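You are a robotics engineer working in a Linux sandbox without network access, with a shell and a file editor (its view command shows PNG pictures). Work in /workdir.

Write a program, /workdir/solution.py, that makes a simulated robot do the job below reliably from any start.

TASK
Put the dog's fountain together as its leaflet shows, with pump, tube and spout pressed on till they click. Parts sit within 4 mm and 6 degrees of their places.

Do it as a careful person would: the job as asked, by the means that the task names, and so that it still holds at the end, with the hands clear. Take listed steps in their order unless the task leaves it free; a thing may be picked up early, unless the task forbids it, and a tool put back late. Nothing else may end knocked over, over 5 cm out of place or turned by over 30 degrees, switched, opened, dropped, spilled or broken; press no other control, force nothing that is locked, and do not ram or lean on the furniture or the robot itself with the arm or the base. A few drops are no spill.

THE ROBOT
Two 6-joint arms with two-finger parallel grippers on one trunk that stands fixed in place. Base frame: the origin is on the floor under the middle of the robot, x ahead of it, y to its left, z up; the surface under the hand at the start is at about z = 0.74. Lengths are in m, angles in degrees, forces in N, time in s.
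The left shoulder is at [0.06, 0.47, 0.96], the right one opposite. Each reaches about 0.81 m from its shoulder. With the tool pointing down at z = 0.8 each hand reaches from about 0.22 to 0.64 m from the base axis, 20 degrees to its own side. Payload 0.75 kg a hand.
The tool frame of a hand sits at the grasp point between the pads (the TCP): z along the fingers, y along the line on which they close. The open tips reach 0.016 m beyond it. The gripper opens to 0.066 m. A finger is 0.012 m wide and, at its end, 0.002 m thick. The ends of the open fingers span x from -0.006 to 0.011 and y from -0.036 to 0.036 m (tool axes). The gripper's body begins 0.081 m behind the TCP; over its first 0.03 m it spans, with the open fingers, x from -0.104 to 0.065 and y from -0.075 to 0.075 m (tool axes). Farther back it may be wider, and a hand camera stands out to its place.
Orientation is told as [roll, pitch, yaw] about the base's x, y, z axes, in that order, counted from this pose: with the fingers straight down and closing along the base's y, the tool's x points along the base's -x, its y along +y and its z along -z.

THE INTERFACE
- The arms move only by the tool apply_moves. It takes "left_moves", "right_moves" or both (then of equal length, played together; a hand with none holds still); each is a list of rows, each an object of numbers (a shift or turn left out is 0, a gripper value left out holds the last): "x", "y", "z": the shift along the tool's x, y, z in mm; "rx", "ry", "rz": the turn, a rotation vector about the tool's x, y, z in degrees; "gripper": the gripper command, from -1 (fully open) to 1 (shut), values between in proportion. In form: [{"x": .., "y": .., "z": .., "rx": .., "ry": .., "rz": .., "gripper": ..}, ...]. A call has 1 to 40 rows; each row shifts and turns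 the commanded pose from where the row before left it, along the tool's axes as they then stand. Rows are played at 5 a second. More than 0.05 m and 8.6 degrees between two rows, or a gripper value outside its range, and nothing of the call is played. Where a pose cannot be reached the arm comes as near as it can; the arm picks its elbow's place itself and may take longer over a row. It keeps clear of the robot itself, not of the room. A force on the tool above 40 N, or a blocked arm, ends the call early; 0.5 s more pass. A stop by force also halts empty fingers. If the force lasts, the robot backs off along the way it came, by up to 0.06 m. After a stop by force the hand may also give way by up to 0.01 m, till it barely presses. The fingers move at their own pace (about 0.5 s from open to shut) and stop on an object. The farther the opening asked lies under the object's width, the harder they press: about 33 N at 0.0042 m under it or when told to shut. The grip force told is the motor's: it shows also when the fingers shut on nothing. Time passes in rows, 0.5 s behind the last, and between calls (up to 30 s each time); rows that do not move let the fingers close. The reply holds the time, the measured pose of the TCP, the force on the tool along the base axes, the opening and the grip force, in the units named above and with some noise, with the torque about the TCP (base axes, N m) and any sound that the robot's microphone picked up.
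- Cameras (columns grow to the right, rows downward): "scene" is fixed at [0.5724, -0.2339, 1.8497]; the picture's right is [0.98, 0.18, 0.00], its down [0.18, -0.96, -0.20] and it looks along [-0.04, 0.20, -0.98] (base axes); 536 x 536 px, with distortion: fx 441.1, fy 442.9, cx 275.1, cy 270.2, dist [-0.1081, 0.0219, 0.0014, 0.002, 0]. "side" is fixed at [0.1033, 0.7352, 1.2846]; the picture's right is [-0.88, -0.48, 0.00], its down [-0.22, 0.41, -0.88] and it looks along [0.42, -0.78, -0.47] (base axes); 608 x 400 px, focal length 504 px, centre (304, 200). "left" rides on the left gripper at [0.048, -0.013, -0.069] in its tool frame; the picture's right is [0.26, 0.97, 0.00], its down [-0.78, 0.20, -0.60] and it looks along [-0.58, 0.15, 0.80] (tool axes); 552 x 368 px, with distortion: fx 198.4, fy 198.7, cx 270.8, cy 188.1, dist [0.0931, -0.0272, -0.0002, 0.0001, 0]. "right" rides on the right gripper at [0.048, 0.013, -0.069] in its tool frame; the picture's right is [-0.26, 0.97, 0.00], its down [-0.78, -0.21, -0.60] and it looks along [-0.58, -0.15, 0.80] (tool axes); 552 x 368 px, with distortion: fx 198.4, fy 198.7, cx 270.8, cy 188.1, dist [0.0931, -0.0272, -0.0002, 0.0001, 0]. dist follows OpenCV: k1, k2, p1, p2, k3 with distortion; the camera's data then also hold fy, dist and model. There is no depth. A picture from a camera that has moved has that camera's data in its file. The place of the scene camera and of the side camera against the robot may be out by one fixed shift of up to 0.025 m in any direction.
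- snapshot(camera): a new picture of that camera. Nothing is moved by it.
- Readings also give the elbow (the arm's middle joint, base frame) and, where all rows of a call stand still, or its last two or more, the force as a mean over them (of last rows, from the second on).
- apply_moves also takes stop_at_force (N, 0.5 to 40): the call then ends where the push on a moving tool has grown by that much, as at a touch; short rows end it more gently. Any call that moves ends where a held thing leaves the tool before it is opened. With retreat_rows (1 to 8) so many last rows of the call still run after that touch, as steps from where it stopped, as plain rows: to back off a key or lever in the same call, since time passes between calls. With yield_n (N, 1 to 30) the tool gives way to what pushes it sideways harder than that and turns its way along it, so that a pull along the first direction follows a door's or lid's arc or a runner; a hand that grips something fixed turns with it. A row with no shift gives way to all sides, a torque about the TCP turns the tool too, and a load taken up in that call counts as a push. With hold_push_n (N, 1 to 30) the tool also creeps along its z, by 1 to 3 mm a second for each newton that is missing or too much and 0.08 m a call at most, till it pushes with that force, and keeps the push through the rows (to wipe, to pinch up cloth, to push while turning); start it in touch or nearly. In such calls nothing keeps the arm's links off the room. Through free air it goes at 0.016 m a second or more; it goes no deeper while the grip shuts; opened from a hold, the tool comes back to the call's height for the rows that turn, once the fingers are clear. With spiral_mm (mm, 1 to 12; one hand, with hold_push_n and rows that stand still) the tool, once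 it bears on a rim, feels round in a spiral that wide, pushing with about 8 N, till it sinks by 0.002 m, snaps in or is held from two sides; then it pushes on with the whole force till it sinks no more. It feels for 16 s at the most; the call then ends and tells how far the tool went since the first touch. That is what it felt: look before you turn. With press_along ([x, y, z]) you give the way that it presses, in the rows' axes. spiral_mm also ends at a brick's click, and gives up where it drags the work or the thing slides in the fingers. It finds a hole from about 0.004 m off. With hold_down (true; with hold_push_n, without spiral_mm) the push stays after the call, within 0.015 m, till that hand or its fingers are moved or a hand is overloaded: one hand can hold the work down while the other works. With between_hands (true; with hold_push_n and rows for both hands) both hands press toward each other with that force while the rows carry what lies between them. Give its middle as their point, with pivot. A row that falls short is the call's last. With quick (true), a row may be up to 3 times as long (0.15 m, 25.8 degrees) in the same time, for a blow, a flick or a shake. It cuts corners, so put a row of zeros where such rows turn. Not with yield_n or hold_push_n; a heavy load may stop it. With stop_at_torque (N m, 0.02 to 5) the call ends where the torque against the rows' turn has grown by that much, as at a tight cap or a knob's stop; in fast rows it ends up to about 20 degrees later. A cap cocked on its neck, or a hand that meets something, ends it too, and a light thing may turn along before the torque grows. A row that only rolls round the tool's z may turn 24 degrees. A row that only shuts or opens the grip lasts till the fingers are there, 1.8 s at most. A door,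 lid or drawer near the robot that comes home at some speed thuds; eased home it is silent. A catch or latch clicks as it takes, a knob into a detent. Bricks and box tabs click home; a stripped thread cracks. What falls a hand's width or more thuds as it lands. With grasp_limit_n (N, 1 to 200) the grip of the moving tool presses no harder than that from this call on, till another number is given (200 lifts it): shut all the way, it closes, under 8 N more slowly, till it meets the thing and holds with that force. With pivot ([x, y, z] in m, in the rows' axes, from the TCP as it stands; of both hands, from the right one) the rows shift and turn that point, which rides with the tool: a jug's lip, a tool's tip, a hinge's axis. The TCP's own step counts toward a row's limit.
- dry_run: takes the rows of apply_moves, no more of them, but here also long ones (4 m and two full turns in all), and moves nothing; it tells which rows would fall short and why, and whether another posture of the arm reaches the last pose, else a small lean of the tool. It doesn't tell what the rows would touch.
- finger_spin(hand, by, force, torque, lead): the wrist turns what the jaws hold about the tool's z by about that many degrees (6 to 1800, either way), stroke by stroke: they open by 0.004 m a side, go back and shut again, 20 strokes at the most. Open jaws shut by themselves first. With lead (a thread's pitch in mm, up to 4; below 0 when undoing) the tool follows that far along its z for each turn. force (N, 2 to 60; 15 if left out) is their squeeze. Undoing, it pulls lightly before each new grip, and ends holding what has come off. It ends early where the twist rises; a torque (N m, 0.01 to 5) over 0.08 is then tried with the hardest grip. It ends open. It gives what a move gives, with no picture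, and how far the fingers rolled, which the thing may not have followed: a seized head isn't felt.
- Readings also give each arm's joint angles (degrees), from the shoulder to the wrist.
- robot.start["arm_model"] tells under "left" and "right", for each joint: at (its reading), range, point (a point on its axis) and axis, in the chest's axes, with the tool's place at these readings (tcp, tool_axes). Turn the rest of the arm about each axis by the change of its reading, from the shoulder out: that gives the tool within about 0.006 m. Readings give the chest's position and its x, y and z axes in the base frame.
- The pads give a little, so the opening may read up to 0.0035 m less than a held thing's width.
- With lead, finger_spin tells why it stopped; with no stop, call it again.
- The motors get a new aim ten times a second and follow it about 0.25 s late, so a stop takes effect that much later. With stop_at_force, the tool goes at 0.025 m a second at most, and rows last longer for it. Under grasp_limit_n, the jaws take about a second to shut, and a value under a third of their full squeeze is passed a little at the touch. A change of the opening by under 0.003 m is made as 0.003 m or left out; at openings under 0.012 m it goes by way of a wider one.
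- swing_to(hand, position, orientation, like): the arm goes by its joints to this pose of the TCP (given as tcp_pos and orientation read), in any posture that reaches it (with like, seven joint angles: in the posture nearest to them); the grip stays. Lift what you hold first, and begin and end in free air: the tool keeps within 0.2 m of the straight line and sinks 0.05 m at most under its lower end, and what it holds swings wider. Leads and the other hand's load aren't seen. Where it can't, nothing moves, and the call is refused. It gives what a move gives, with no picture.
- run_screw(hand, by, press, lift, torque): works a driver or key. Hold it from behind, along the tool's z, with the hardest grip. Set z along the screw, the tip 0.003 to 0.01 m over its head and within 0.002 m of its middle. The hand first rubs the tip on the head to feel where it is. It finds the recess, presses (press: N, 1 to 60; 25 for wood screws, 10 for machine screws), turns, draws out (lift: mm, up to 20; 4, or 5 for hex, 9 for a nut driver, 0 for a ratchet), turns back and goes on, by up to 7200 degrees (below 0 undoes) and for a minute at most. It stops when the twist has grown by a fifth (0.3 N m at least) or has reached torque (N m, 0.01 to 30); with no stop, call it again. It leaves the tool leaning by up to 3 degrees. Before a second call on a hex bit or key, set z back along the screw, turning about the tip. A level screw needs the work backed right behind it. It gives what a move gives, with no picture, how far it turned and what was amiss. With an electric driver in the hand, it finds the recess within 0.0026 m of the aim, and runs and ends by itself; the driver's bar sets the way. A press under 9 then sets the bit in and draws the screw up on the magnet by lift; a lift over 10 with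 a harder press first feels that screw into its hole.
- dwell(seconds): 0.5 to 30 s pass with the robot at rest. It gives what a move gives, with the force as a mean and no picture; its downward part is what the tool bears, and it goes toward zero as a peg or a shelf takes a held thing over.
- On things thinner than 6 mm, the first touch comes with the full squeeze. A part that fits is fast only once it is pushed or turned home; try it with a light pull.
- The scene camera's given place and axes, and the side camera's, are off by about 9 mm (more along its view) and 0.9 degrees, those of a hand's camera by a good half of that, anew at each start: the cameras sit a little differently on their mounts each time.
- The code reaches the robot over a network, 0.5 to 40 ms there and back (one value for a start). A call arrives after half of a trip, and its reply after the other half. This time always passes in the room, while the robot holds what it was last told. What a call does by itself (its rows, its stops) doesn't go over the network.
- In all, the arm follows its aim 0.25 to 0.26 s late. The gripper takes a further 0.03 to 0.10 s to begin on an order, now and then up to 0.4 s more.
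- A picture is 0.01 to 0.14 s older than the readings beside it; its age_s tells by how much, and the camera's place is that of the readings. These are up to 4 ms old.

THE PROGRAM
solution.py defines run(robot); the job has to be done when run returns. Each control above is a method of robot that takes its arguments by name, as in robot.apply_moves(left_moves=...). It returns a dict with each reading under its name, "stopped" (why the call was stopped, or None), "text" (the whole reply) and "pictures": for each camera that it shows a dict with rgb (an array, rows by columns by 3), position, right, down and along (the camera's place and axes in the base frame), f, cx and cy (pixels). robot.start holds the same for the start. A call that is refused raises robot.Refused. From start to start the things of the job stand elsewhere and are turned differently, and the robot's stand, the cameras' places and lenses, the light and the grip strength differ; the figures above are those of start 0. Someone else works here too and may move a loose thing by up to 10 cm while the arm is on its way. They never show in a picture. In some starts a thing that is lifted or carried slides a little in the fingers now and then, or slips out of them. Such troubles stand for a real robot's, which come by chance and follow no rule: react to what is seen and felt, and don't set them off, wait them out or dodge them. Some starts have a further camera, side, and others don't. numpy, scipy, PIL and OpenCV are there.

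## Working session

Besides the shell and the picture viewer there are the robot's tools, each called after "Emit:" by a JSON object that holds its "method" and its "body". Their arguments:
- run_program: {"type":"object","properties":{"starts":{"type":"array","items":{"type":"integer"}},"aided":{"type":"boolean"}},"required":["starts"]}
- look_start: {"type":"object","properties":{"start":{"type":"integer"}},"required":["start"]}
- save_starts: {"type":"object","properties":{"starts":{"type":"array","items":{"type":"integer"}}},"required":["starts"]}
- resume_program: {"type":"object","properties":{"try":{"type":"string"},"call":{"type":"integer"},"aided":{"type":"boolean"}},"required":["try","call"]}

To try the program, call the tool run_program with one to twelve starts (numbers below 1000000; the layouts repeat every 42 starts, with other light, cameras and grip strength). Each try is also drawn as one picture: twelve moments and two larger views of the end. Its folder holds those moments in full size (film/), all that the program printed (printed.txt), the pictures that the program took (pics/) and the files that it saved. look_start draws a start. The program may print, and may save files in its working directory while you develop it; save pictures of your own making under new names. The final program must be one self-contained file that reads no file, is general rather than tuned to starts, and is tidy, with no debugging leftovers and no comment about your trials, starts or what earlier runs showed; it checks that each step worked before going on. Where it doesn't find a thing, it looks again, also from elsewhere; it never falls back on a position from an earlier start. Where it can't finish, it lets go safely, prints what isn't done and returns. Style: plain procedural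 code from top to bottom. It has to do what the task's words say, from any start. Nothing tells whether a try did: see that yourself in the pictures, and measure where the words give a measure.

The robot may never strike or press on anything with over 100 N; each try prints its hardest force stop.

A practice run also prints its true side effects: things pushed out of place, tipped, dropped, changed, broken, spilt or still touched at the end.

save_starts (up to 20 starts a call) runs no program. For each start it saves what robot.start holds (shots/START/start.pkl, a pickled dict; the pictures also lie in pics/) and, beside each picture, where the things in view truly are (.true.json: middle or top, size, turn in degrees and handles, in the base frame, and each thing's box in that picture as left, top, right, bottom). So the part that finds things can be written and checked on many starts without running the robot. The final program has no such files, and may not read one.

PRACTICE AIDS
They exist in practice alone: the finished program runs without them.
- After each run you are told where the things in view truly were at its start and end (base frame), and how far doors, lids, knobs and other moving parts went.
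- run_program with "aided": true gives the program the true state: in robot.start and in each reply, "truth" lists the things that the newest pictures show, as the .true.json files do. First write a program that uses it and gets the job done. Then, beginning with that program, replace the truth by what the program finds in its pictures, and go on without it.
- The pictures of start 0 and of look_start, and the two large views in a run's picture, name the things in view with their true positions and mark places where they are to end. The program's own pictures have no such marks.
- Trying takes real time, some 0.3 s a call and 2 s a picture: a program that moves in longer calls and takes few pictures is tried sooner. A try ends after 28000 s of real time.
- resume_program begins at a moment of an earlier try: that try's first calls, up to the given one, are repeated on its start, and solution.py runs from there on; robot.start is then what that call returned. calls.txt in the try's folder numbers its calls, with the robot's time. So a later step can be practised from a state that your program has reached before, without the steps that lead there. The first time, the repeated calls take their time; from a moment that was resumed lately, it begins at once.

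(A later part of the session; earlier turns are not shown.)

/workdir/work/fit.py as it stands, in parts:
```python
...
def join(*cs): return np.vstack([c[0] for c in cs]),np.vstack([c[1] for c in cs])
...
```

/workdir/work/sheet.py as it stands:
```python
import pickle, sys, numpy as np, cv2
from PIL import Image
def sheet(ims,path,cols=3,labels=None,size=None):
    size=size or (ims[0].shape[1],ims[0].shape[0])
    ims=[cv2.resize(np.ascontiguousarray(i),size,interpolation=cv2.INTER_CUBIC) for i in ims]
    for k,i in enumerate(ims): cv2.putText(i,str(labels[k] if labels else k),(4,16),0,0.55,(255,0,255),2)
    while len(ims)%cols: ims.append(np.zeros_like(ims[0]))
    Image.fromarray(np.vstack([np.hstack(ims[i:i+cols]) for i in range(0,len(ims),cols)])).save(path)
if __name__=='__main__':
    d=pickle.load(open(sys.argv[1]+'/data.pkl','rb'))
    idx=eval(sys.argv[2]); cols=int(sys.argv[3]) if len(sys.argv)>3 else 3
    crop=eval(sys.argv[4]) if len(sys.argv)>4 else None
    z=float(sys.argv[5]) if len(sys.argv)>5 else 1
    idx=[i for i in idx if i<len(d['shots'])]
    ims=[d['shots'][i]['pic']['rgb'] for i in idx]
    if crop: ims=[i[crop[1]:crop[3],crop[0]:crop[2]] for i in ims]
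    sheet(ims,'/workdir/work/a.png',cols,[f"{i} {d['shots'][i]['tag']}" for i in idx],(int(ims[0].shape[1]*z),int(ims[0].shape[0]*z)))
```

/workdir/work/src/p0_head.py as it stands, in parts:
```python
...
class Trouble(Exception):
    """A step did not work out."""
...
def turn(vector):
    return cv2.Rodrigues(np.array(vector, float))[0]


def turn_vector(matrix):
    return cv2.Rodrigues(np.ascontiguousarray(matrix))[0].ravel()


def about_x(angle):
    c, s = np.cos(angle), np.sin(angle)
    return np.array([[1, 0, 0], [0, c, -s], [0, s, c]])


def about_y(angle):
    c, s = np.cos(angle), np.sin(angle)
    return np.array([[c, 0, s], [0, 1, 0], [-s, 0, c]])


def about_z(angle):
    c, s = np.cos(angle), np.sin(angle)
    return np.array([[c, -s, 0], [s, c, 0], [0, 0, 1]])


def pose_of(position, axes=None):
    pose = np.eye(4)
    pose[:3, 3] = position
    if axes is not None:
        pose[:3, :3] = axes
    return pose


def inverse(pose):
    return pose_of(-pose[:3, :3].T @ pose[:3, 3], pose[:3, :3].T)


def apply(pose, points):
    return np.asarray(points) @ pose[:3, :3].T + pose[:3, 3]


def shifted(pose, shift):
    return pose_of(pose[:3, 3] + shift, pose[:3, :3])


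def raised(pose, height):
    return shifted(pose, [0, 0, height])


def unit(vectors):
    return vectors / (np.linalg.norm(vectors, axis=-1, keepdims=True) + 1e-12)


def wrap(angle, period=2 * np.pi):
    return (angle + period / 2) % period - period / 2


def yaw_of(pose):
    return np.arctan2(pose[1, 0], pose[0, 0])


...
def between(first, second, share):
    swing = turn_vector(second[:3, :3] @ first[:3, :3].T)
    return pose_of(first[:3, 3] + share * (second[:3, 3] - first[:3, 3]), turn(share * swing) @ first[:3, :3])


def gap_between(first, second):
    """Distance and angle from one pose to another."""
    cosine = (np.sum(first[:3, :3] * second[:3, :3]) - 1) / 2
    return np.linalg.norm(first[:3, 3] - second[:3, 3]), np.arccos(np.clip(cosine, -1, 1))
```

View /workdir/work/a.png

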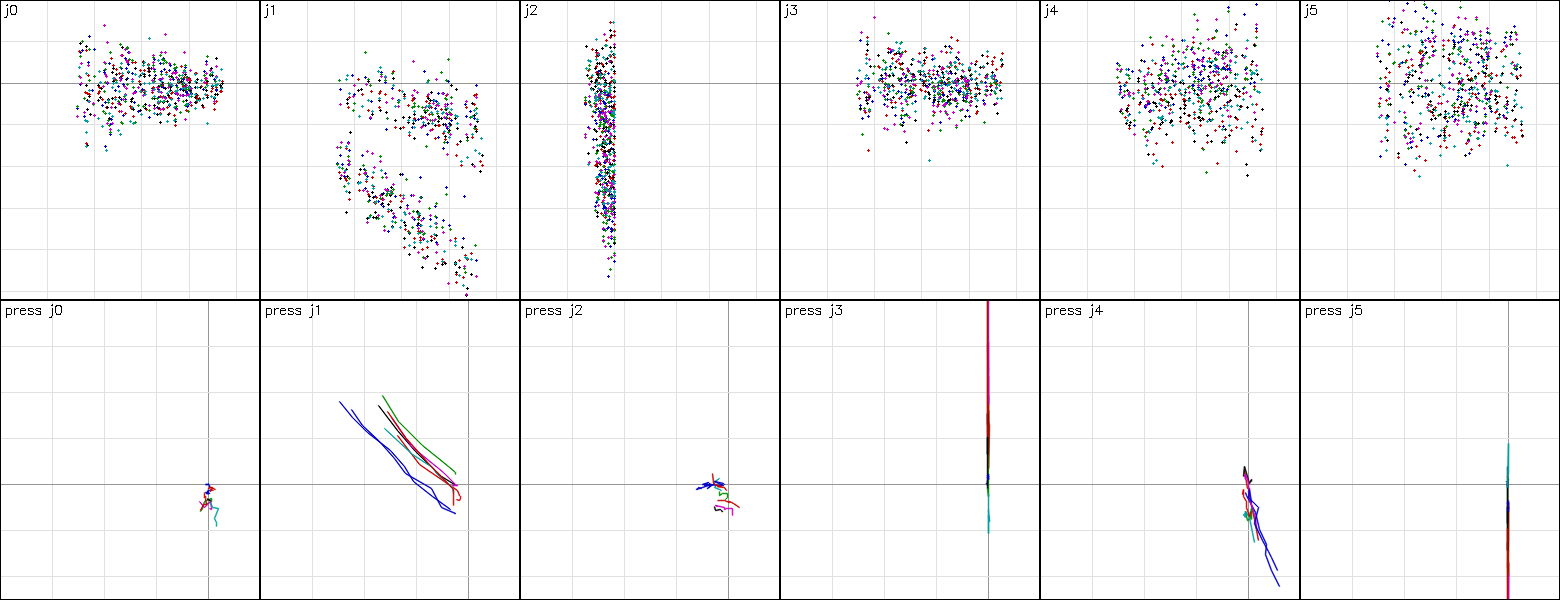

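```bash
cd /workdir
cat > work/src/p1_arm.py <<'E'

# ---------------------------------------------------------------- the arms

SHOULDER = {"left": np.array([0.06, 0.47, 0.96]), "right": np.array([0.06, -0.47, 0.96])}
UPPER_ARM, FOREARM, HAND_LENGTH = 0.3058, 0.300, 0.1997
REACH = 0.594                                        # from shoulder to wrist, with the elbow still bent
STIFFNESS = np.array([43, 265, 227, 10.4, 37, 10.4])  # of the joints, N m per radian
POINTING_DOWN = np.diag([-1.0, 1.0, -1.0])
OPEN = 0.066
TIP = 0.016                                          # the fingertips reach this far beyond the TCP


def links(hand, q):
    """The tool's pose at the joint angles q, with the axis of each joint and a point on it."""
    waist = about_z(q[0])
    fore = waist @ about_y(q[1] + q[2])
    rolled = fore @ about_z(q[3])
    axes = rolled @ about_y(q[4]) @ about_z(q[5])
    elbow = SHOULDER[hand] + UPPER_ARM * (waist @ about_y(q[1]))[:, 2]
    wrist = elbow + FOREARM * fore[:, 2]
    joint_axes = np.array([waist[:, 2], waist[:, 1], waist[:, 1], fore[:, 2], rolled[:, 1], axes[:, 2]])
    points = np.array([SHOULDER[hand], SHOULDER[hand], elbow, wrist, wrist, wrist])
    return pose_of(wrist + HAND_LENGTH * axes[:, 2], axes), joint_axes, points


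def solve_joints(hand, pose):
    wrist = pose[:3, 3] - HAND_LENGTH * pose[:3, 2] - SHOULDER[hand]
    elbow = np.arccos(np.clip((wrist @ wrist - UPPER_ARM ** 2 - FOREARM ** 2) / (2 * UPPER_ARM * FOREARM), -1, 1))
    waist = np.arctan2(wrist[1], wrist[0])
    shoulder = np.arctan2(np.hypot(wrist[0], wrist[1]), wrist[2])
    shoulder -= np.arctan2(FOREARM * np.sin(elbow), UPPER_ARM + FOREARM * np.cos(elbow))
    rest = (about_z(waist) @ about_y(shoulder + elbow)).T @ pose[:3, :3]
    return np.array([waist, shoulder, elbow, np.arctan2(rest[1, 2], rest[0, 2]),
                     np.arccos(np.clip(rest[2, 2], -1, 1)), np.arctan2(rest[2, 1], -rest[2, 0])])


def tool_pose(hand, q=None):
    """Where the tool truly is, given what has been learnt of the arm's errors."""
    arm = world.arms[hand]
    return shifted(links(hand, (arm.q if q is None else q) + arm.error[:6])[0], arm.error[6:9])


def joints_for(hand, pose):
    """The joint readings at which the tool truly has this pose."""
    error = world.arms[hand].error
    return solve_joints(hand, shifted(pose, -error[6:9])) - error[:6]


def jacobian(hand, q, point):
    """Shift and turn of a point that rides with the tool, per radian of each joint."""
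    error = world.arms[hand].error
    _, axes, points = links(hand, q + error[:6])
    return np.hstack([np.cross(axes, point - error[6:9] - points), axes]).T


def stretch(hand, pose):
    """Distance from the shoulder to the wrist that a pose asks for."""
    q = joints_for(hand, pose)
    if q[2] + world.arms[hand].error[2] > 1e-6:
        return np.sqrt(UPPER_ARM ** 2 + FOREARM ** 2 + 2 * UPPER_ARM * FOREARM * np.cos(q[2]))
    return np.linalg.norm(pose[:3, 3] - HAND_LENGTH * pose[:3, 2] - SHOULDER[hand] - world.arms[hand].error[6:9])


def reachable(hand, pose):
    q = joints_for(hand, pose) / DEG
    return 0.26 < stretch(hand, pose) < REACH and q[1] < 79 and abs(q[3]) < 80 and 12 < q[4] < 120 and abs(q[5]) < 168


def within_reach(hand, pose):
    """The pose, drawn toward the shoulder as far as needed."""
    inward = unit((SHOULDER[hand] - pose[:3, 3] + HAND_LENGTH * pose[:3, 2]) * [1, 1, 0])
    for _ in range(4):
        pose = shifted(pose, inward * max(0, stretch(hand, pose) - REACH))
    return pose


def bearing(hand, point):
    return np.arctan2(point[1] - SHOULDER[hand][1], point[0] - SHOULDER[hand][0])


def hand_axes(heading, lean=0.0):
    """Tool axes with the jaws closing level and across the heading, the fingers leaning along it."""
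    return about_z(heading) @ about_y(-lean) @ POINTING_DOWN


def take_readings(reply):
    for hand, arm in world.arms.items():
        roll, pitch, yaw = np.array(reply[hand + "_orientation"]) * DEG
        axes = about_z(yaw) @ about_y(pitch) @ about_x(roll) @ POINTING_DOWN
        arm.q = solve_joints(hand, pose_of(reply[hand + "_tcp_pos"], axes))
        arm.angles = reply[hand + "_joint angles"]
        arm.width = reply[hand + "_gripper_width"]
        arm.force = np.array(reply.get(hand + "_mean force", reply[hand + "_wrist_force"]))
    world.clicks += "click" in reply["text"].lower()


def leads(hand, q):
    """How far the command has to lead each joint when it turns backward (row 0) or forward (row 1)."""
    upper, fore = np.sin(q[1]), np.sin(q[1] + q[2])
    return world.arms[hand].trim + DEG * np.array([
        [-0.25, -0.25 - 1.55 * upper - 0.76 * fore, -1.15, -0.08, -0.1, -0.3],
        [0.2, 0.1 - 0.62 * upper - 0.1 * fore, -0.12, 0.08, 0.1, 0.3]])


def play(hand, commands, rest=0, **options):
    """Send joint commands as rows of apply_moves."""
    arm = world.arms[hand]
    rows, last = [], links(hand, arm.command)[0]
    for command in commands:
        first, goal = last, links(hand, command)[0]
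        distance, angle = gap_between(first, goal)
        count = int(max(distance / 0.048, angle / (8.3 * DEG))) + 1
        for i in range(count):
            step = inverse(last) @ between(first, goal, (i + 1) / count)
            values = np.r_[step[:3, 3] / MM, turn_vector(step[:3, :3]) / DEG]
            rows.append(dict(zip(("x", "y", "z", "rx", "ry", "rz"), values.tolist())))
            last = last @ step
    rows += [{}] * rest
    for first in range(0, len(rows), 40):
        reply = world.robot.apply_moves(**{hand + "_moves": rows[first:first + 40]}, **options)
        take_readings(reply)
        if reply["stopped"]:
            arm.command, arm.anchored = arm.q + leads(hand, arm.q).mean(0), False
            raise Trouble(f"the {hand} arm was stopped: {reply['stopped']}")
    arm.command = np.array(commands[-1])


def anchor(hand, pose):
    """Swing to a pose in free air; the arm's command is then known exactly."""
    arm = world.arms[hand]
    q = joints_for(hand, pose)
    read = links(hand, q)[0]
    axes = read[:3, :3] @ POINTING_DOWN
    angles = np.array([np.arctan2(axes[2, 1], axes[2, 2]), -np.arcsin(axes[2, 0]), yaw_of(axes)]) / DEG
    take_readings(world.robot.swing_to(hand=hand, position=read[:3, 3].tolist(), orientation=angles.tolist(),
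                                       like=list(arm.angles)))
    arm.command, arm.anchored = q, True


def follow(hand, poses, rest=0):
    """Go through poses, with each joint's command leading by its friction and sag."""
    arm = world.arms[hand]
    commands, last = [], arm.q
    for pose in poses:
        q = joints_for(hand, pose)
        moving = np.abs(q - last) > 0.12 * DEG
        arm.forward = np.where(moving, q > last, arm.forward)
        last = np.where(moving, q, last)
        lead = leads(hand, q)
        commands.append(q + np.where(arm.forward, lead[1], lead[0]))
    play(hand, commands, rest)


def straight(first, second, step=0.03):
    distance, angle = gap_between(first, second)
    count = int(max(distance / step, angle / (6 * DEG))) + 1
    return [between(first, second, (i + 1) / count) for i in range(count)]


def glide(hand, goal, step=0.03):
    follow(hand, [within_reach(hand, pose) for pose in straight(tool_pose(hand), goal, step)])


def nudge(hand, goal, point, lift=True):
    """One fine correction of a point on the tool. The wrist has little friction and does the sideways
    part; the shoulder does the height; waist and elbow rest."""
    arm = world.arms[hand]
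    now = tool_pose(hand)
    miss = apply(goal, point) - apply(now, point)
    twist = turn_vector(goal[:3, :3] @ now[:3, :3].T)[2]
    rates = jacobian(hand, arm.q, apply(now, point))
    used, rows = ([1, 3, 4, 5], [0, 1, 2, 5]) if lift else ([3, 4, 5], [0, 1, 5])
    change = np.zeros(6)
    change[used] = np.linalg.solve(rates[rows][:, used], np.r_[miss, 0, 0, twist][rows])
    lead = leads(hand, arm.q)
    command = arm.q + lead.mean(0) + change
    command[3:] += 0.5 * (arm.command - arm.q - lead.mean(0))[3:]
    if lift:
        arm.forward[1] = change[1] > 0
        command[1] = arm.q[1] + change[1] + lead[int(arm.forward[1]), 1]
    wanted = arm.q[1] + change[1]
    play(hand, [command + [0, 0, 0, 0, 0, 1.3 * DEG], command])
    if lift:
        arm.trim[int(arm.forward[1]), 1] += 0.7 * np.clip(wanted - arm.q[1], -0.4 * DEG, 0.4 * DEG)


def settle(hand, goal, across=0.7 * MM, height=1.5 * MM, point=(0, 0, 0)):
    """Correct until a point on the tool is where the goal has it."""
    arm = world.arms[hand]
    for attempt in range(12):
        now = tool_pose(hand)
        miss = apply(goal, point) - apply(now, point)
        off = joints_for(hand, goal) - arm.q
        if attempt < 3 and max(abs(off[0]) / 0.4, abs(off[2]) / 0.8) > DEG:
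            follow(hand, [goal])
            off = np.clip(joints_for(hand, goal) - arm.q, -DEG, DEG)
            arm.trim[arm.forward[:3].astype(int), [0, 1, 2]] += 0.5 * off[:3]
        elif np.hypot(miss[0], miss[1]) > across or abs(miss[2]) > height:
            nudge(hand, goal, point, lift=abs(miss[2]) > 0.7 * height)
        else:
            return True
    return False


def bear_down(hand, goal, point, force, rest=1):
    """Push straight down through a point on the tool, wherever its height has come to be."""
    arm = world.arms[hand]
    now = apply(tool_pose(hand), point)
    q = joints_for(hand, raised(goal, now[2] - apply(goal, point)[2]))
    q[[0, 2]] = arm.q[[0, 2]]
    rates = jacobian(hand, q, apply(tool_pose(hand, q), point))
    miss = np.r_[apply(goal, point)[:2], now[2]] - apply(tool_pose(hand, q), point)
    q[[1, 3, 4]] += np.linalg.solve(rates[:3, [1, 3, 4]], miss)
    lead = leads(hand, q)
    command = q + lead.mean(0) - force * rates[2] / STIFFNESS
    command[1] += (lead[1, 1] - lead[0, 1]) / 2
    play(hand, [command], rest)


def set_jaws(hand, width, squeeze=200):
    row = {"gripper": float(np.clip(1 - 2 * width / OPEN, -1, 1))}
    take_readings(world.robot.apply_moves(**{hand + "_moves": [row]}, grasp_limit_n=squeeze))

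E
cat > work/exp.py <<'E'
# experiment helpers: known calibration + truth
import sys, pickle
for f in ('p0_head','p1_arm'): exec(compile(open(f'/workdir/work/src/{f}.py').read(),f,'exec'))
np.set_printoptions(precision=1,suppress=True,linewidth=200)
CAL={(10,'right'):((1.1,0.2,-0.3,-3.7,1.4,-2.1),(3.9,1.7,-1.3)),(10,'left'):((-1.7,0.4,-0.6,3.6,-1.0,1.9),(-2.2,2.2,0)),
     (11,'right'):((0.2,0,0,-2.8,3.8,3.1),(11.1,6.9,-0.5)),(11,'left'):((0.1,0.1,-0.3,-0.9,-0.7,-1.5),(-2.5,2.6,0))}
W=world
def out(*a):
    with open('log.txt','a') as f: print(*a,file=f)
class Proxy:
    def __init__(s,r): s.r=r; s.start=r.start; s.Refused=r.Refused; s.n=0
    def __getattr__(s,n):
        def f(**k):
            o=getattr(s.r,n)(**k); s.n+=1
            if n!='snapshot':
                W.r=o; extra=[l for l in o['text'].split('\n') if l and not l.startswith(('left','right','chest','time_s','truth'))]
                if extra or o['stopped']: out('   !!',s.n,o['stopped'],' '.join(extra)[:300])
            return o
        return f
def begin(robot,n):
    W.robot=Proxy(robot); W.r=robot.start; W.truth=robot.start.get('truth'); W.shots=[]; W.clicks=0
    W.arms={h:SimpleNamespace(error=np.r_[np.array(CAL[n,h][0])*DEG,np.array(CAL[n,h][1])*MM,np.zeros(6)],trim=np.zeros((2,6)),forward=np.ones(6,bool)) for h in HANDS}
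    take_readings(robot.start)
    for h in HANDS: anchor(h,raised(tool_pose(h),0.01))
def thing(n,k=0): return [t for t in W.truth if n in t['name']][k]
def foot(n,k=0):
    t=thing(n,k); return np.array([t['centre'][0],t['centre'][1],t['foot_top_z'][0]])
def note(h,tag):
    r=W.r; a=W.arms[h]
    out(f"{tag:7s} #{W.robot.n} {h[0]} p={tool_pose(h)[:3,3]*1000} F={a.force} w={a.width*1000:.1f} g={r[h+'_grip_force']}")
def snap(c,tag=''):
    o=W.robot.snapshot(camera=c); p=o['pictures'][c]
    if 'truth' in o:
        for t in o['truth']:
            if 'filter'!=t['name'].split()[-1]: W.truth=[t if u['name']==t['name'] else u for u in W.truth]
        W.now=o['truth']
    W.shots.append(dict(tag=tag,cam=c,pic=p,r={k:v for k,v in W.r.items() if k!='pictures'},truth=o.get('truth'),true={h:tool_pose(h) for h in HANDS}))
def tell(*names):
    for t in W.now:
        if any(n in t['name'] for n in names): out('      truth',t['name'],np.array(t['centre'])*1000,t['yaw'],t['tilt'],t['foot_top_z'])
def save(): pickle.dump(dict(shots=W.shots,truth=W.truth),open('data.pkl','wb'))
def tool(h,p,tilt=0,spin=0,az=None): return pose_of(p,hand_axes((bearing(h,p) if az is None else az*DEG)+spin*DEG,tilt*DEG))
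def swing(h,T):
    A=tool_pose(h); a=W.arms[h].q; b=joints_for(h,within_reach(h,T)); n=int(max(gap_between(A,T)[0]/0.035,np.abs(b-a).max()/(6*DEG)))+1
    follow(h,[within_reach(h,pose_of(A[:3,3]+(T[:3,3]-A[:3,3])*(i+1)/n,tool_pose(h,a+(b-a)*(i+1)/n)[:3,:3])) for i in range(n)])
def travel(h,T,z=0.94):
    A=tool_pose(h)
    if A[2,3]<z-0.005: glide(h,raised(A,z-A[2,3]))
    swing(h,raised(T,max(0,z-T[2,3])))
    if T[2,3]<z: glide(h,T)
def park(h): travel(h,tool(h,[0.32,0.42*(1 if h=='left' else -1),1.0]))
def fine(h,T,**k):
    n=W.robot.n; ok=settle(h,T,**k); N=tool_pose(h); out('   settle',ok,W.robot.n-n,(N[:3,3]-T[:3,3])*1000,round(gap_between(N,T)[1]/DEG,1),(W.arms[h].trim[:,:3]/DEG).ravel())
def pick(h,T,squeeze=200,w=OPEN):
    set_jaws(h,w); travel(h,raised(T,0.03)); fine(h,raised(T,0.03),across=1.5*MM,height=4*MM); glide(h,T,0.01); fine(h,T); set_jaws(h,0,squeeze); note(h,'grip')
def lower(h,G,pt,z0,z1,step=3*MM):
    z=z0
    while z>z1+1e-9:
        z=max(z-step,z1); nudge(h,raised(G,z),pt); e=apply(tool_pose(h),pt)-apply(G,pt)
        out(f'   lower {z*1000:.0f}',e*1000,W.arms[h].force)
        if e[2]>z+2*MM: break
def press(h,G,pt,forces):
    c=W.clicks
    for F in forces:
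        bear_down(h,G,pt,F); e=apply(tool_pose(h),pt)-apply(G,pt); out(f'   press {F}',e*1000,W.arms[h].force,f'w={W.arms[h].width*1000:.1f}')
        if W.clicks>c: break
    bear_down(h,G,pt,0)
E
cat > solution.py <<'E'
import sys; sys.path.insert(0,'/workdir/work')
from exp import *
def run(robot):
    begin(robot,11)
    try:
        park('left'); park('right'); snap('scene')
        B=foot('basin'); h='left'; t=15
        T=tool(h,foot('pump')+[0,0,0.025],t); pick(h,T); snap(h,'pump'); tell('pump')
        G=tool(h,B+[0,0,0.0295],t); pt=np.zeros(3); out(stretch(h,G))
        travel(h,raised(G,0.015)); fine(h,raised(G,0.015)); snap(h,'pump'); tell('pump','basin')
        lower(h,G,pt,0.015,-0.006); snap(h,'pump'); tell('pump'); press(h,G,pt,(3,6,9,12,15,18,21,24,27,30)); snap(h,'pump'); tell('pump','basin')
        set_jaws(h,0.055); glide(h,raised(G,0.1)); snap(h,'pump'); tell('pump','basin')
        T=tool(h,foot('ring')+[0,0,0.024],t); pick(h,T,2); snap(h,'ring'); tell('ring')
        G=tool(h,B+[0,0,0.0285],t)
        travel(h,raised(G,0.045)); fine(h,raised(G,0.045)); snap(h,'ring'); note(h,'ring'); tell('ring')
        lower(h,G,pt,0.045,-0.003); snap(h,'ring'); tell('ring'); press(h,G,pt,(2,4,6)); snap(h,'ring'); tell('ring')
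        set_jaws(h,OPEN); glide(h,raised(G,0.1)); snap(h,'ring'); tell('ring','pump','basin')
        park(h)
    finally: save()
E
```

```text
(no output)
```

Emit:
{"method": "run_program", "body": {"starts": [11], "aided": true}}

```text
start 11: the program ran to its end; ended at 88 s after 85 calls; force stops 0; side effects: none; picture: runs/013_start11/film.png
truly, at the start (base frame, m): fountain basin middle [0.501, 0.025, 0.787], turned -14.0 degrees; foam ring middle [0.295, 0.035, 0.761], turned -114.0 degrees; filter tray middle [0.499, 0.282, 0.762], turned -173.0 degrees; carbon filter middle [0.34, 0.408, 0.757], turned -171.0 degrees; carbon filter middle [0.298, 0.286, 0.757], turned 13.0 degrees; drinking plate middle [0.518, -0.243, 0.762], turned -15.0 degrees; water pump middle [0.342, 0.143, 0.77], turned 150.0 degrees; riser tube middle [0.322, -0.048, 0.788], turned -91.0 degrees; spout cap middle [0.327, -0.211, 0.763], turned 20.0 degrees; beige work board middle [0.423, 0.036, 0.749], turned -91.0 degrees
truly, at the end (base frame, m): fountain basin middle [0.501, 0.025, 0.787], turned -14.0 degrees; foam ring middle [0.501, 0.025, 0.772], turned -117.0 degrees; filter tray middle [0.499, 0.282, 0.762], turned -173.0 degrees; carbon filter middle [0.34, 0.408, 0.757], turned -171.0 degrees; carbon filter middle [0.298, 0.286, 0.757], turned 13.0 degrees; drinking plate middle [0.517, -0.243, 0.762], turned -15.0 degrees; water pump middle [0.501, 0.025, 0.776], turned 153.0 degrees; riser tube middle [0.322, -0.047, 0.788], turned -91.0 degrees; spout cap middle [0.327, -0.211, 0.763], turned 20.0 degrees; folded blue shorts middle [0.412, 0.745, 0.764], turned -89.0 degrees
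```

```bash
cd /workdir; d=$(ls -d runs/* | tail -1); cut -c1-170 $d/log.txt; python3 work/sheet.py $d "range(1,11)" 5 "(110,20,440,320)" 1
```

```text
   settle True 0 [-0.4  0.2 -0.2] 0.1 [0. 0. 0. 0. 0. 0.]
   settle True 0 [ 0.2 -0.2 -0.3] 0.2 [0. 0. 0. 0. 0. 0.]
grip    #10 l p=[342.4 142.7 774.3] F=[ 1.  -1.5  5.5] w=38.7 g=30.4
      truth water pump [341. 143. 770.] 150.0 0 [0.75, 0.79]
0.578083933342754
   settle True 4 [ 0.3 -0.  -0.2] 0.5 [ 0.   0.1  0.   0.  -0.1  0. ]
      truth fountain basin [501.  25. 787.] -14.0 0 [0.75, 0.825]
      truth water pump [501.  25. 790.] 154.0 0 [0.77, 0.81]
   lower 12 [-0.1 -0.1 12.9] [-5.8  6.3  2. ]
   lower 9 [ 0.2 -0.3  8.3] [ 0.4 -0.4  1.2]
   lower 6 [0.2 0.3 5.4] [ 2.9 -3.2  1.8]
   lower 3 [-0.6 -0.5  3. ] [ 3.7 -4.1  1.5]
   lower 0 [-0.1 -0.9  2. ] [-5.   5.5  5.4]
   lower -3 [ 0.1 -1.   2. ] [-3.7  4.5  6.3]
      truth water pump [501.  24. 777.] 153.0 0 [0.757, 0.797]
   press 3 [ 0.3 -0.9  1.7] [ 4.1 -3.6  8.9] w=38.7
   press 6 [ 0.2 -0.7  1.8] [ 1.5 -1.6 10.8] w=38.7
   press 9 [ 0.1 -0.4  1.7] [-5.9  6.5 14.7] w=38.7
   press 12 [-0.1 -0.2  1.4] [-6.1  5.9 16.7] w=38.7
   !! 31 None heard: snap
   press 15 [ 0.2 -0.6  0.5] [-5.7  5.9 18.2] w=38.7
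   press 18 [ 0.2 -0.5  0.5] [-3.2  3.6 18.9] w=38.7
   press 21 [ 0.2 -0.4  0.5] [ 6.3 -5.5 21.7] w=38.7
   press 24 [ 0.1 -0.2  0.6] [ 7.4 -7.9 21.9] w=38.7
   press 27 [ 0.1 -0.2  0.6] [ 0.6 -1.1 25.3] w=38.7
   press 30 [-0.  -0.1  0.5] [ 2.7 -2.6 26.2] w=38.7
      truth fountain basin [501.  25. 787.] -14.0 0 [0.75, 0.825]
      truth water pump [501.  25. 776.] 153.0 0 [0.756, 0.796]
      truth fountain basin [501.  25. 787.] -14.0 0 [0.75, 0.825]
      truth water pump [501.  25. 776.] 153.0 0 [0.756, 0.796]
   settle True 0 [-0.6  0.7 -2.6] 0.8 [0.  0.1 0.  0.  0.5 0. ]
   settle True 2 [-0.1 -0.1  0.8] 0.3 [ 0.  -0.   0.   0.   0.5  0. ]
grip    #49 l p=[295.3  34.9 775.2] F=[ 0.9 -0.9 -2.1] w=55.4 g=7.0
      truth foam ring [295.  35. 761.] -114.0 0 [0.75, 0.772]
   settle True 4 [ 0.2 -0.7  0. ] 0.4 [-0.   0.1 -0.1  0.   0.3  0. ]
ring    #58 l p=[501.2  24.3 823.5] F=[-3.3  3.8  0. ] w=47.3 g=1.0
      truth foam ring [501.  25. 805.] -98.0 2 [0.793, 0.816]
   lower 42 [-1.   1.5 37. ] [-9.4 11.2  1.6]
   lower 39 [ 1.3 -1.2 39.9] [  9.9 -10.1  -3. ]
   lower 36 [ 0.4 -0.5 37.7] [ 1.4 -0.9  3.1]
   lower 33 [ 0.6 -0.3 34.9] [-4.   4.5  6.1]
   lower 30 [ 0.2 -0.9 31.8] [-3.4  3.8  6. ]
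   lower 27 [ 0.1 -0.7 27.5] [-11.6  11.5   6.2]
   lower 24 [ 0.  -0.6 23.5] [-7.   8.8  4.3]
   lower 21 [ 0.6 -0.9 22.3] [-4.5  6.4  4.5]
   lower 18 [ 0.1 -0.6 17.1] [-4.2  2.7  4.2]
   lower 15 [-0.  -0.7 13.3] [-2.2  3.7  3.5]
   lower 12 [ 0.3 -0.9 12.1] [ 6.2 -6.3  3.3]
   lower 9 [ 0.1 -0.9 10.9] [-10.5  11.2   3.4]
   lower 6 [ 0.2 -0.8  7.2] [-11.6  11.3   3.4]
   lower 3 [ 0.8 -1.2  4.5] [-9.7 11.1  3.7]
   lower -0 [ 0.5 -1.   1.8] [-11.3  11.8   4. ]
   lower -3 [ 0.9 -1.3 -1.1] [-0.5  2.   4.9]
      truth foam ring [501.  25. 772.] -112.0 0 [0.761, 0.783]
   press 2 [-1.   0.3 -1.8] [-1.1  1.6  2. ] w=52.6
   press 4 [-1.5  0.7 -4.7] [ 8.2 -9.5  3.3] w=52.6
   press 6 [-1.7  1.2 -5.2] [-2.2  2.2  7.8] w=52.6
      truth foam ring [500.  25. 772.] -117.0 0 [0.761, 0.784]
      truth fountain basin [501.  25. 787.] -14.0 0 [0.75, 0.825]
      truth foam ring [501.  25. 772.] -117.0 0 [0.761, 0.783]
      truth water pump [501.  25. 776.] 153.0 0 [0.756, 0.796]
```

View /workdir/work/a.png

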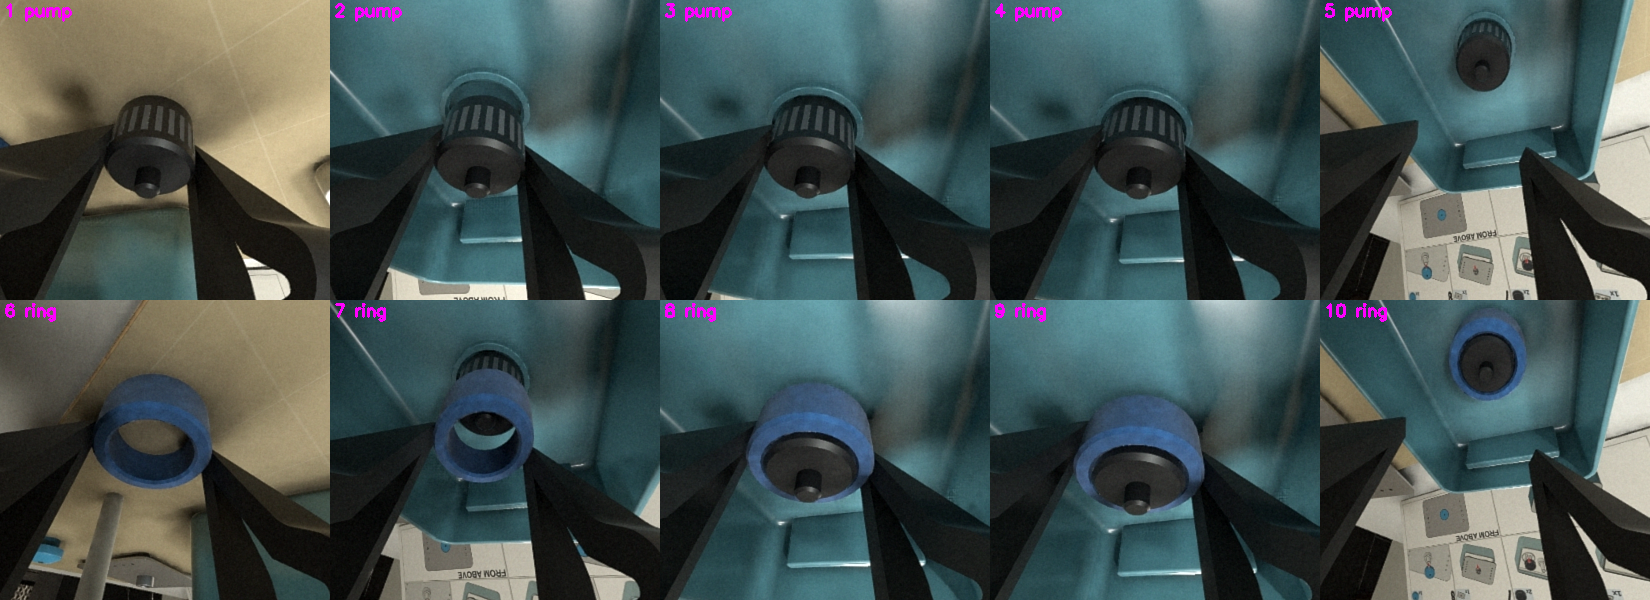

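```bash
cd /workdir; sed -i 's/world.clicks += "click" in reply\["text"\].lower()/world.clicks += any(line.startswith("heard") and ("snap" in line or "click" in line)\n                        for line in reply["text"].splitlines())/' work/src/p1_arm.py
cat > solution.py <<'E'
import sys; sys.path.insert(0,'/workdir/work')
from exp import *
pt=np.zeros(3)
def put(h,n,G,z0,z1,forces,w,*names):
    travel(h,raised(G,z0),0.96); fine(h,raised(G,z0)); snap(h,n); note(h,n); tell(n,*names); out(stretch(h,raised(G,z0)))
    lower(h,G,pt,z0,z1,5*MM); snap(h,n); tell(n); press(h,G,pt,forces); snap(h,n); tell(n)
    set_jaws(h,w); glide(h,raised(G,0.08)); snap(h,n); tell(n,*names)
def run(robot):
    begin(robot,11)
    try:
        park('left'); park('right'); snap('scene')
        B=foot('basin'); h='left'; t=15; byaw=thing('basin')['yaw']
        T=tool(h,foot('pump')+[0,0,0.025],t); pick(h,T); snap(h,'pump')
        put(h,'pump',tool(h,B+[0,0,0.031],t),0.012,-0.003,(10,15,20,25),0.055)
        T=tool(h,foot('ring')+[0,0,0.024],t); set_jaws(h,OPEN); travel(h,raised(T,0.03)); glide(h,T,0.01); fine(h,T); set_jaws(h,0.051); note(h,'grip'); snap(h,'ring')
        put(h,'ring',tool(h,B+[0,0,0.035],t),0.04,-0.003,(2,),OPEN)
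        T=tool(h,foot('tube')+[0,0,0.04],t); pick(h,T,w=0.05); snap(h,'tube'); tell('tube')
        put(h,'tube',tool(h,B+[0,0,0.076],t),0.02,-0.003,(3,6,9,12,15,18,21,24,27,30),0.04,'pump')
        def turned(h,n,z,t):
            P=foot(n); need=wrap((byaw-thing(n)['yaw'])*DEG-bearing(h,B)+bearing(h,P),np.pi)/DEG
            pick(h,tool(h,P+[0,0,z],t,-need/2),w=0.05); snap(h,n); tell(n); return need/2
        s=turned(h,'tray',0.025,22)
        put(h,'tray',tool(h,B+[0,0,0.07],22,s),0.075,-0.01,(3,),0.05,'tube','basin')
        for k in (0,1):
            T=tool(h,foot('carbon',k)+[0,0,0.02],15); pick(h,T); snap(h,'carbon')
            P=B+about_z(byaw*DEG)@[0.056*(1-2*k),0,0.07]
            put(h,'carbon',tool(h,P,(30,15)[k] ,az=byaw-15),0.03,-0.01,(3,),0.062,'tray') if k==1 else put(h,'carbon',tool(h,P,25,az=byaw-15),0.03,-0.01,(3,),0.062,'tray')
        park(h); h='right'
        s=turned(h,'plate',0.029,30)
        put(h,'plate',tool(h,B+[0,0,0.095],30,s),0.055,-0.01,(3,),0.05,'tube','basin')
        T=tool(h,foot('cap')+[0,0,0.022],30); pick(h,T); snap(h,'cap'); tell('cap')
        put(h,'cap',tool(h,B+[0,0,0.122],30),0.025,-0.01,(3,6,9,12,15,18,21,24,27,30),0.06,'tube','basin')
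        park(h)
    finally: save()
E
sed -i 's/tool(h,P,(30,15)\[k\] ,az=byaw-15),0.03,-0.01,(3,),0.062,.tray.) if k==1 else put(h,.carbon.,tool(h,P,25,az=byaw-15)/tool(h,P,15 if k else 30,az=byaw-15)/; s/foot(.carbon.,k)+\[0,0,0.02\],15)/foot("carbon",k)+[0,0,0.02],15 if k else 30)/' solution.py; grep -n carbon solution.py
```

```text
25:            T=tool(h,foot("carbon",k)+[0,0,0.02],15 if k else 30); pick(h,T); snap(h,'carbon')
27:            put(h,'carbon',tool(h,P,15 if k else 30,az=byaw-15),0.03,-0.01,(3,),0.062,'tray')
```

Emit:
{"method": "run_program", "body": {"starts": [11], "aided": true}}

```text
start 11: the program crashed; ended at 44 s after 40 calls; force stops 0; side effects: fountain foam is still touched; picture: runs/014_start11/film.png
truly, at the start (base frame, m): fountain basin middle [0.501, 0.025, 0.787], turned -14.0 degrees; foam ring middle [0.295, 0.035, 0.761], turned -114.0 degrees; filter tray middle [0.499, 0.282, 0.762], turned -173.0 degrees; carbon filter middle [0.34, 0.408, 0.757], turned -171.0 degrees; carbon filter middle [0.298, 0.286, 0.757], turned 13.0 degrees; drinking plate middle [0.518, -0.243, 0.762], turned -15.0 degrees; water pump middle [0.342, 0.143, 0.77], turned 150.0 degrees; riser tube middle [0.322, -0.048, 0.788], turned -91.0 degrees; spout cap middle [0.327, -0.211, 0.763], turned 20.0 degrees; beige work board middle [0.423, 0.036, 0.749], turned -91.0 degrees
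truly, at the end (base frame, m): fountain basin middle [0.501, 0.025, 0.787], turned -14.0 degrees; foam ring middle [0.296, 0.033, 0.806], turned -114.0 degrees; filter tray middle [0.499, 0.282, 0.762], turned -173.0 degrees; carbon filter middle [0.34, 0.408, 0.757], turned -171.0 degrees; carbon filter middle [0.298, 0.286, 0.757], turned 13.0 degrees; drinking plate middle [0.518, -0.243, 0.762], turned -15.0 degrees; water pump middle [0.501, 0.025, 0.776], turned 153.0 degrees; riser tube middle [0.322, -0.048, 0.788], turned -91.0 degrees; spout cap middle [0.327, -0.211, 0.763], turned 20.0 degrees; beige work board middle [0.423, 0.036, 0.749], turned -91.0 degrees
Traceback (most recent call last):
  File "solution.py", line 16, in run
    put(h,'ring',tool(h,B+[0,0,0.035],t),0.04,-0.003,(2,),OPEN)
    ~~~^^^^^^^^^^^^^^^^^^^^^^^^^^^^^^^^^^^^^^^^^^^^^^^^^^^^^^^^
  File "solution.py", line 5, in put
    travel(h,raised(G,z0),0.96); fine(h,raised(G,z0)); snap(h,n); note(h,n); tell(n,*names); out(stretch(h,raised(G,z0)))
    ~~~~~~^^^^^^^^^^^^^^^^^^^^^
  File "/workdir/work/exp.py", line 48, in travel
    if A[2,3]<z-0.005: glide(h,raised(A,z-A[2,3]))
                       ~~~~~^^^^^^^^^^^^^^^^^^^^^^
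  File "p1_arm", line 162, in glide
  File "p1_arm", line 152, in follow
  File "p1_arm", line 125, in play
exp.Trouble: the left arm was stopped: stopped in row 2 (left hand): the held thing left the tool; the commanded pose is now the measured one
```

```bash
cd /workdir; d=$(ls -d runs/* | tail -1); cut -c1-130 $d/log.txt | grep -v settle | awk '/lower/{l=$0;next} l{print l;l=""} {print}' | tail -n +14; python3 work/sheet.py $d "[7,11,12,13,15,16,17,18,19,20,22,24,29,31,32,34,36,37,38,40]" 5 "(110,20,440,320)" 1
```

```text
   !! 40 stopped in row 2 (left hand): the held thing left the tool; the commanded pose is now the measured one stopped in row 2 (Traceback (most recent call last):
  File "/workdir/work/sheet.py", line 17, in <module>
    sheet(ims,'/workdir/work/a.png',cols,[f"{i} {d['shots'][i]['tag']}" for i in idx],(int(ims[0].shape[1]*z),int(ims[0].shape[0]*z)))
                                                                                           ~~~^^^
IndexError: list index out of range
```

View /workdir/work/a.png

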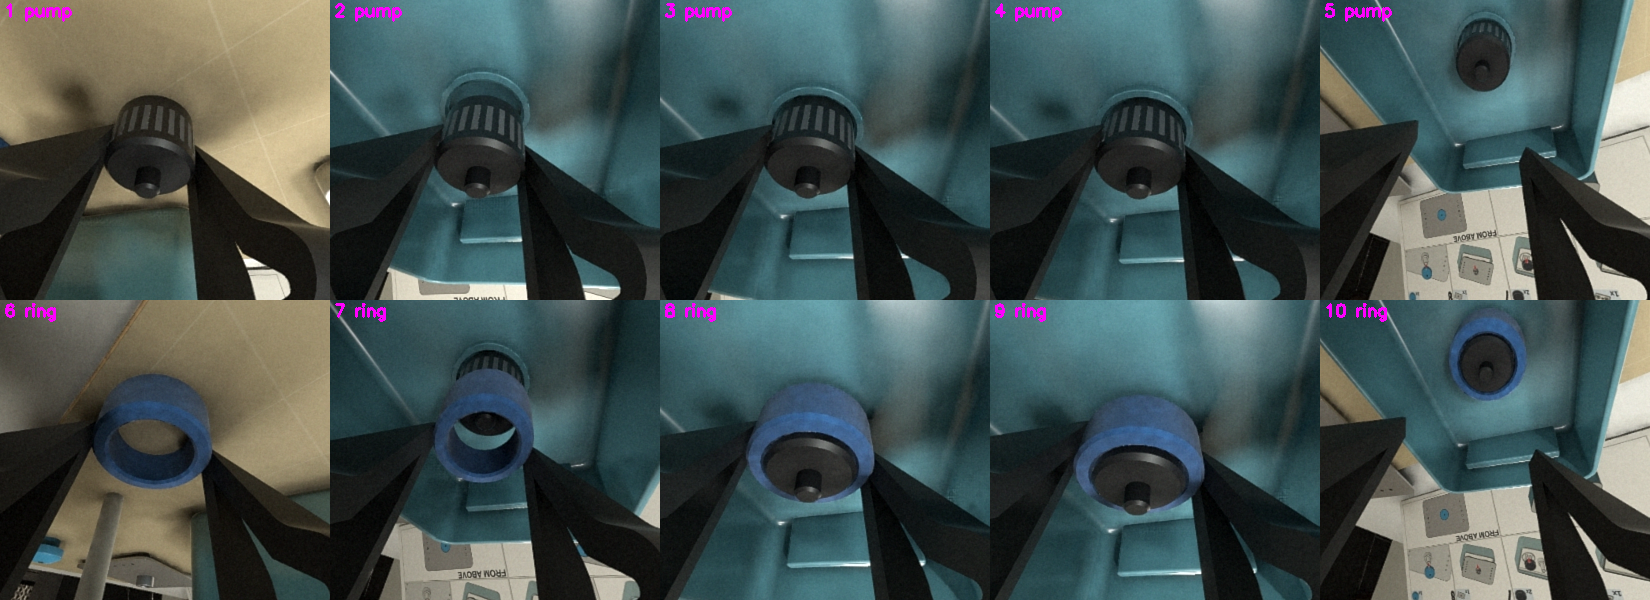

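```bash
cd /workdir; grep -n "grip" runs/014_start11/log.txt | tail -1; python3 - <<'E'
s=open('work/src/p1_arm.py').read()
s=s.replace("arm.command, arm.anchored = arm.q + leads(hand, arm.q).mean(0), False","arm.command = arm.q.copy()")
s=s.replace("arm.command, arm.anchored = q, True","arm.command = q")
open('work/src/p1_arm.py','w').write(s)
s=open('solution.py').read()
s=s.replace("set_jaws(h,0.051); note(h,'grip');","set_jaws(h,0.051); note(h,'grip'); [(play(h,[W.arms[h].command],2),note(h,'wait')) for i in range(3)];")
open('solution.py','w').write(s)
s=open('work/exp.py').read()
s=s.replace("def travel(h,T,z=0.94):","def travel(h,T,z=0.94):\n    for i in range(3):\n        try: return travel1(h,T,z)\n        except Trouble: note(h,'stop')\ndef travel1(h,T,z):")
open('work/exp.py','w').write(s)
E
```

```text
19:grip    #38 l p=[294.4  35.2 775. ] F=[-0.5  1.9 -0.7] w=51.4 g=1.8
```

Emit:
{"method": "run_program", "body": {"starts": [11], "aided": true}}

```text
start 11: the program crashed; ended at 40 s after 35 calls; force stops 0; side effects: fountain foam is still touched; picture: runs/015_start11/film.png
truly, at the start (base frame, m): fountain basin middle [0.501, 0.025, 0.787], turned -14.0 degrees; foam ring middle [0.295, 0.035, 0.761], turned -114.0 degrees; filter tray middle [0.499, 0.282, 0.762], turned -173.0 degrees; carbon filter middle [0.34, 0.408, 0.757], turned -171.0 degrees; carbon filter middle [0.298, 0.286, 0.757], turned 13.0 degrees; drinking plate middle [0.518, -0.243, 0.762], turned -15.0 degrees; water pump middle [0.342, 0.143, 0.77], turned 150.0 degrees; riser tube middle [0.322, -0.048, 0.788], turned -91.0 degrees; spout cap middle [0.327, -0.211, 0.763], turned 20.0 degrees; beige work board middle [0.423, 0.036, 0.749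], turned -91.0 degrees
truly, at the end (base frame, m): fountain basin middle [0.501, 0.025, 0.787], turned -14.0 degrees; foam ring middle [0.295, 0.035, 0.761], turned -114.0 degrees; filter tray middle [0.499, 0.282, 0.762], turned -173.0 degrees; carbon filter middle [0.34, 0.408, 0.757], turned -171.0 degrees; carbon filter middle [0.298, 0.286, 0.757], turned 13.0 degrees; drinking plate middle [0.517, -0.243, 0.762], turned -15.0 degrees; water pump middle [0.501, 0.025, 0.777], turned 153.0 degrees; riser tube middle [0.322, -0.048, 0.788], turned -91.0 degrees; spout cap middle [0.327, -0.211, 0.763], turned 20.0 degrees; beige work board middle [0.423, 0.036, 0.749], turned -91.0 degrees
Traceback (most recent call last):
  File "solution.py", line 15, in run
    T=tool(h,foot('ring')+[0,0,0.024],t); set_jaws(h,OPEN); travel(h,raised(T,0.03)); glide(h,T,0.01); fine(h,T); set_jaws(h,0.051); note(h,'grip'); [(play(h,[W.arms[h].command],2),note(h,'wait')) for i in range(3)]; snap(h,'ring')
                                                                                                                                                       ~~~~^^^^^^^^^^^^^^^^^^^^^^^^^
  File "p1_arm", line 125, in play
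exp.Trouble: the left arm was stopped: stopped in row 2 (left hand): the held thing left the tool; the commanded pose is now the measured one
```

```bash
cd /workdir; d=$(ls -d runs/* | tail -1); cut -c1-130 $d/log.txt | grep -v settle | awk '/lower/{l=$0;next} l{print l;l=""} {print}' | tail -n +12; python3 work/sheet.py $d "[7,11,12,13,15,16,17,18,19,20,22,24,29,31,32,34,36,37,38,40]" 5 "(110,20,440,320)" 1
```

```text
      truth water pump [501.  25. 777.] 153.0 0 [0.757, 0.797]
grip    #34 l p=[295.2  35.5 773.9] F=[ 0.7 -2.5  3.9] w=51.3 g=1.8
   !! 35 stopped in row 2 (left hand): the held thing left the tool; the commanded pose is now the measured one stopped in row 2 (Traceback (most recent call last):
  File "/workdir/work/sheet.py", line 17, in <module>
    sheet(ims,'/workdir/work/a.png',cols,[f"{i} {d['shots'][i]['tag']}" for i in idx],(int(ims[0].shape[1]*z),int(ims[0].shape[0]*z)))
                                                                                           ~~~^^^
IndexError: list index out of range
```

```bash
cd /workdir; cut -c1-130 runs/015_start11/log.txt | head -24;  cut -c1-130 runs/014_start11/log.txt | sed -n 6,18p
```

```text
   settle True 0 [-0.6 -0.  -0. ] 0.4 [0. 0. 0. 0. 0. 0.]
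   settle True 0 [-0.1 -0.   0.2] 0.5 [0. 0. 0. 0. 0. 0.]
grip    #10 l p=[342.4 142.5 774.8] F=[ 1.2 -1.7  4.8] w=38.7 g=30.5
   settle True 0 [-0.1 -0.3  1.2] 0.5 [0. 0. 0. 0. 0. 0.]
pump    #15 l p=[500.9  24.7 794.2] F=[-8.7  8.9  1.5] w=38.7 g=30.0
      truth water pump [501.  25. 790.] 154.0 0 [0.769, 0.81]
0.5785342789087915
   lower 7 [-0.1 -0.1  5.9] [-2.1  2.8  2. ]
   lower 2 [-0.1 -0.2  1.5] [-10.2  10.5   1.6]
   lower -3 [ 0.4 -0.7  0.9] [-12.2  13.    4.8]
      truth water pump [501.  25. 777.] 153.0 0 [0.757, 0.797]
   press 10 [-0.1  0.2  0.8] [ 2.  -2.3 10.7] w=38.7
   press 15 [-0.1  0.3  0.7] [ 9.3 -9.2 15.9] w=38.7
   press 20 [-0.1  0.3  0.7] [-4.1  4.5 17.9] w=38.7
   press 25 [-0.2  0.5  0.7] [ 0.1  0.3 21.4] w=38.7
      truth water pump [500.  25. 777.] 153.0 0 [0.757, 0.797]
      truth water pump [501.  25. 777.] 153.0 0 [0.757, 0.797]
   settle True 0 [0.1 0.2 0.3] 0.3 [0. 0. 0. 0. 0. 0.]
grip    #34 l p=[295.2  35.5 773.9] F=[ 0.7 -2.5  3.9] w=51.3 g=1.8
   !! 35 stopped in row 2 (left hand): the held thing left the tool; the commanded pose is now the measured one stopped in row 2 (
      truth water pump [501.  25. 788.] 153.0 0 [0.768, 0.808]
0.5785342789087915
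   lower 7 [-0.9  1.8  4.4] [-8.4 10.9  1.6]
   lower 2 [-0.3 -0.5  2.5] [-10.   11.    1.9]
   lower -3 [ 0.3 -0.5  1.1] [-10.7  11.9   4.7]
      truth water pump [501.  24. 777.] 153.0 0 [0.757, 0.797]
   press 10 [ 0.  -0.   0.9] [ 7.3 -7.  11.8] w=38.7
   press 15 [-0.5  0.6  1. ] [ 5.9 -5.7 15.9] w=38.7
   !! 25 None heard: snap
   press 20 [-0.3  0.4  0.1] [ 13.5 -14.2  19. ] w=38.7
      truth water pump [501.  25. 776.] 153.0 0 [0.756, 0.796]
      truth water pump [501.  25. 776.] 153.0 0 [0.756, 0.796]
   settle True 2 [-0.2  0.7  0.7] 0.9 [ 0.   0.  -0.2 -0.1  0.1  0. ]
```

```bash
cd /workdir; cp solution.py work/full_exp.py; cat > solution.py <<'E'
import sys; sys.path.insert(0,'/workdir/work')
from exp import *
pt=np.zeros(3)
def run(robot):
    begin(robot,11)
    try:
        park('left'); park('right'); snap('scene')
        B=foot('basin'); h='left'; t=15
        T=tool(h,foot('pump')+[0,0,0.025],t); pick(h,T)
        G0=tool(h,B+[0,0,0.031],t); travel(h,raised(G0,0.012),0.96)
        for d,tl in (((0,0),8),((0,0),5),((4,0),0),((0,4),0),((-3,0),0),((0,-3),0),((2,0),0),((0,2),0),((-1.5,0),0),((0,-1.5),0),((1,0),0),((0,0),3),((0,0),0)):
            G=tool(h,foot('basin')+[0,0,0.031]+np.r_[d,0]*MM,t); G=pose_of(G[:3,3],turn(G[:3,1]*tl*DEG)@G[:3,:3]); G=shifted(G,turn(G[:3,1]*tl*DEG)@[0,0,0.025]-[0,0,0.025])
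            out('==',d,tl); glide(h,raised(G,0.012)); fine(h,raised(G,0.012),across=0.5*MM)
            lower(h,G,pt,0.012,-0.003,3*MM); snap(h); tell('pump'); c=W.clicks
            press(h,G,pt,(8,14,20,26,32)); snap(h); tell('pump','basin')
            if W.clicks>c: break
    finally: save()
E
```

```text
(no output)
```

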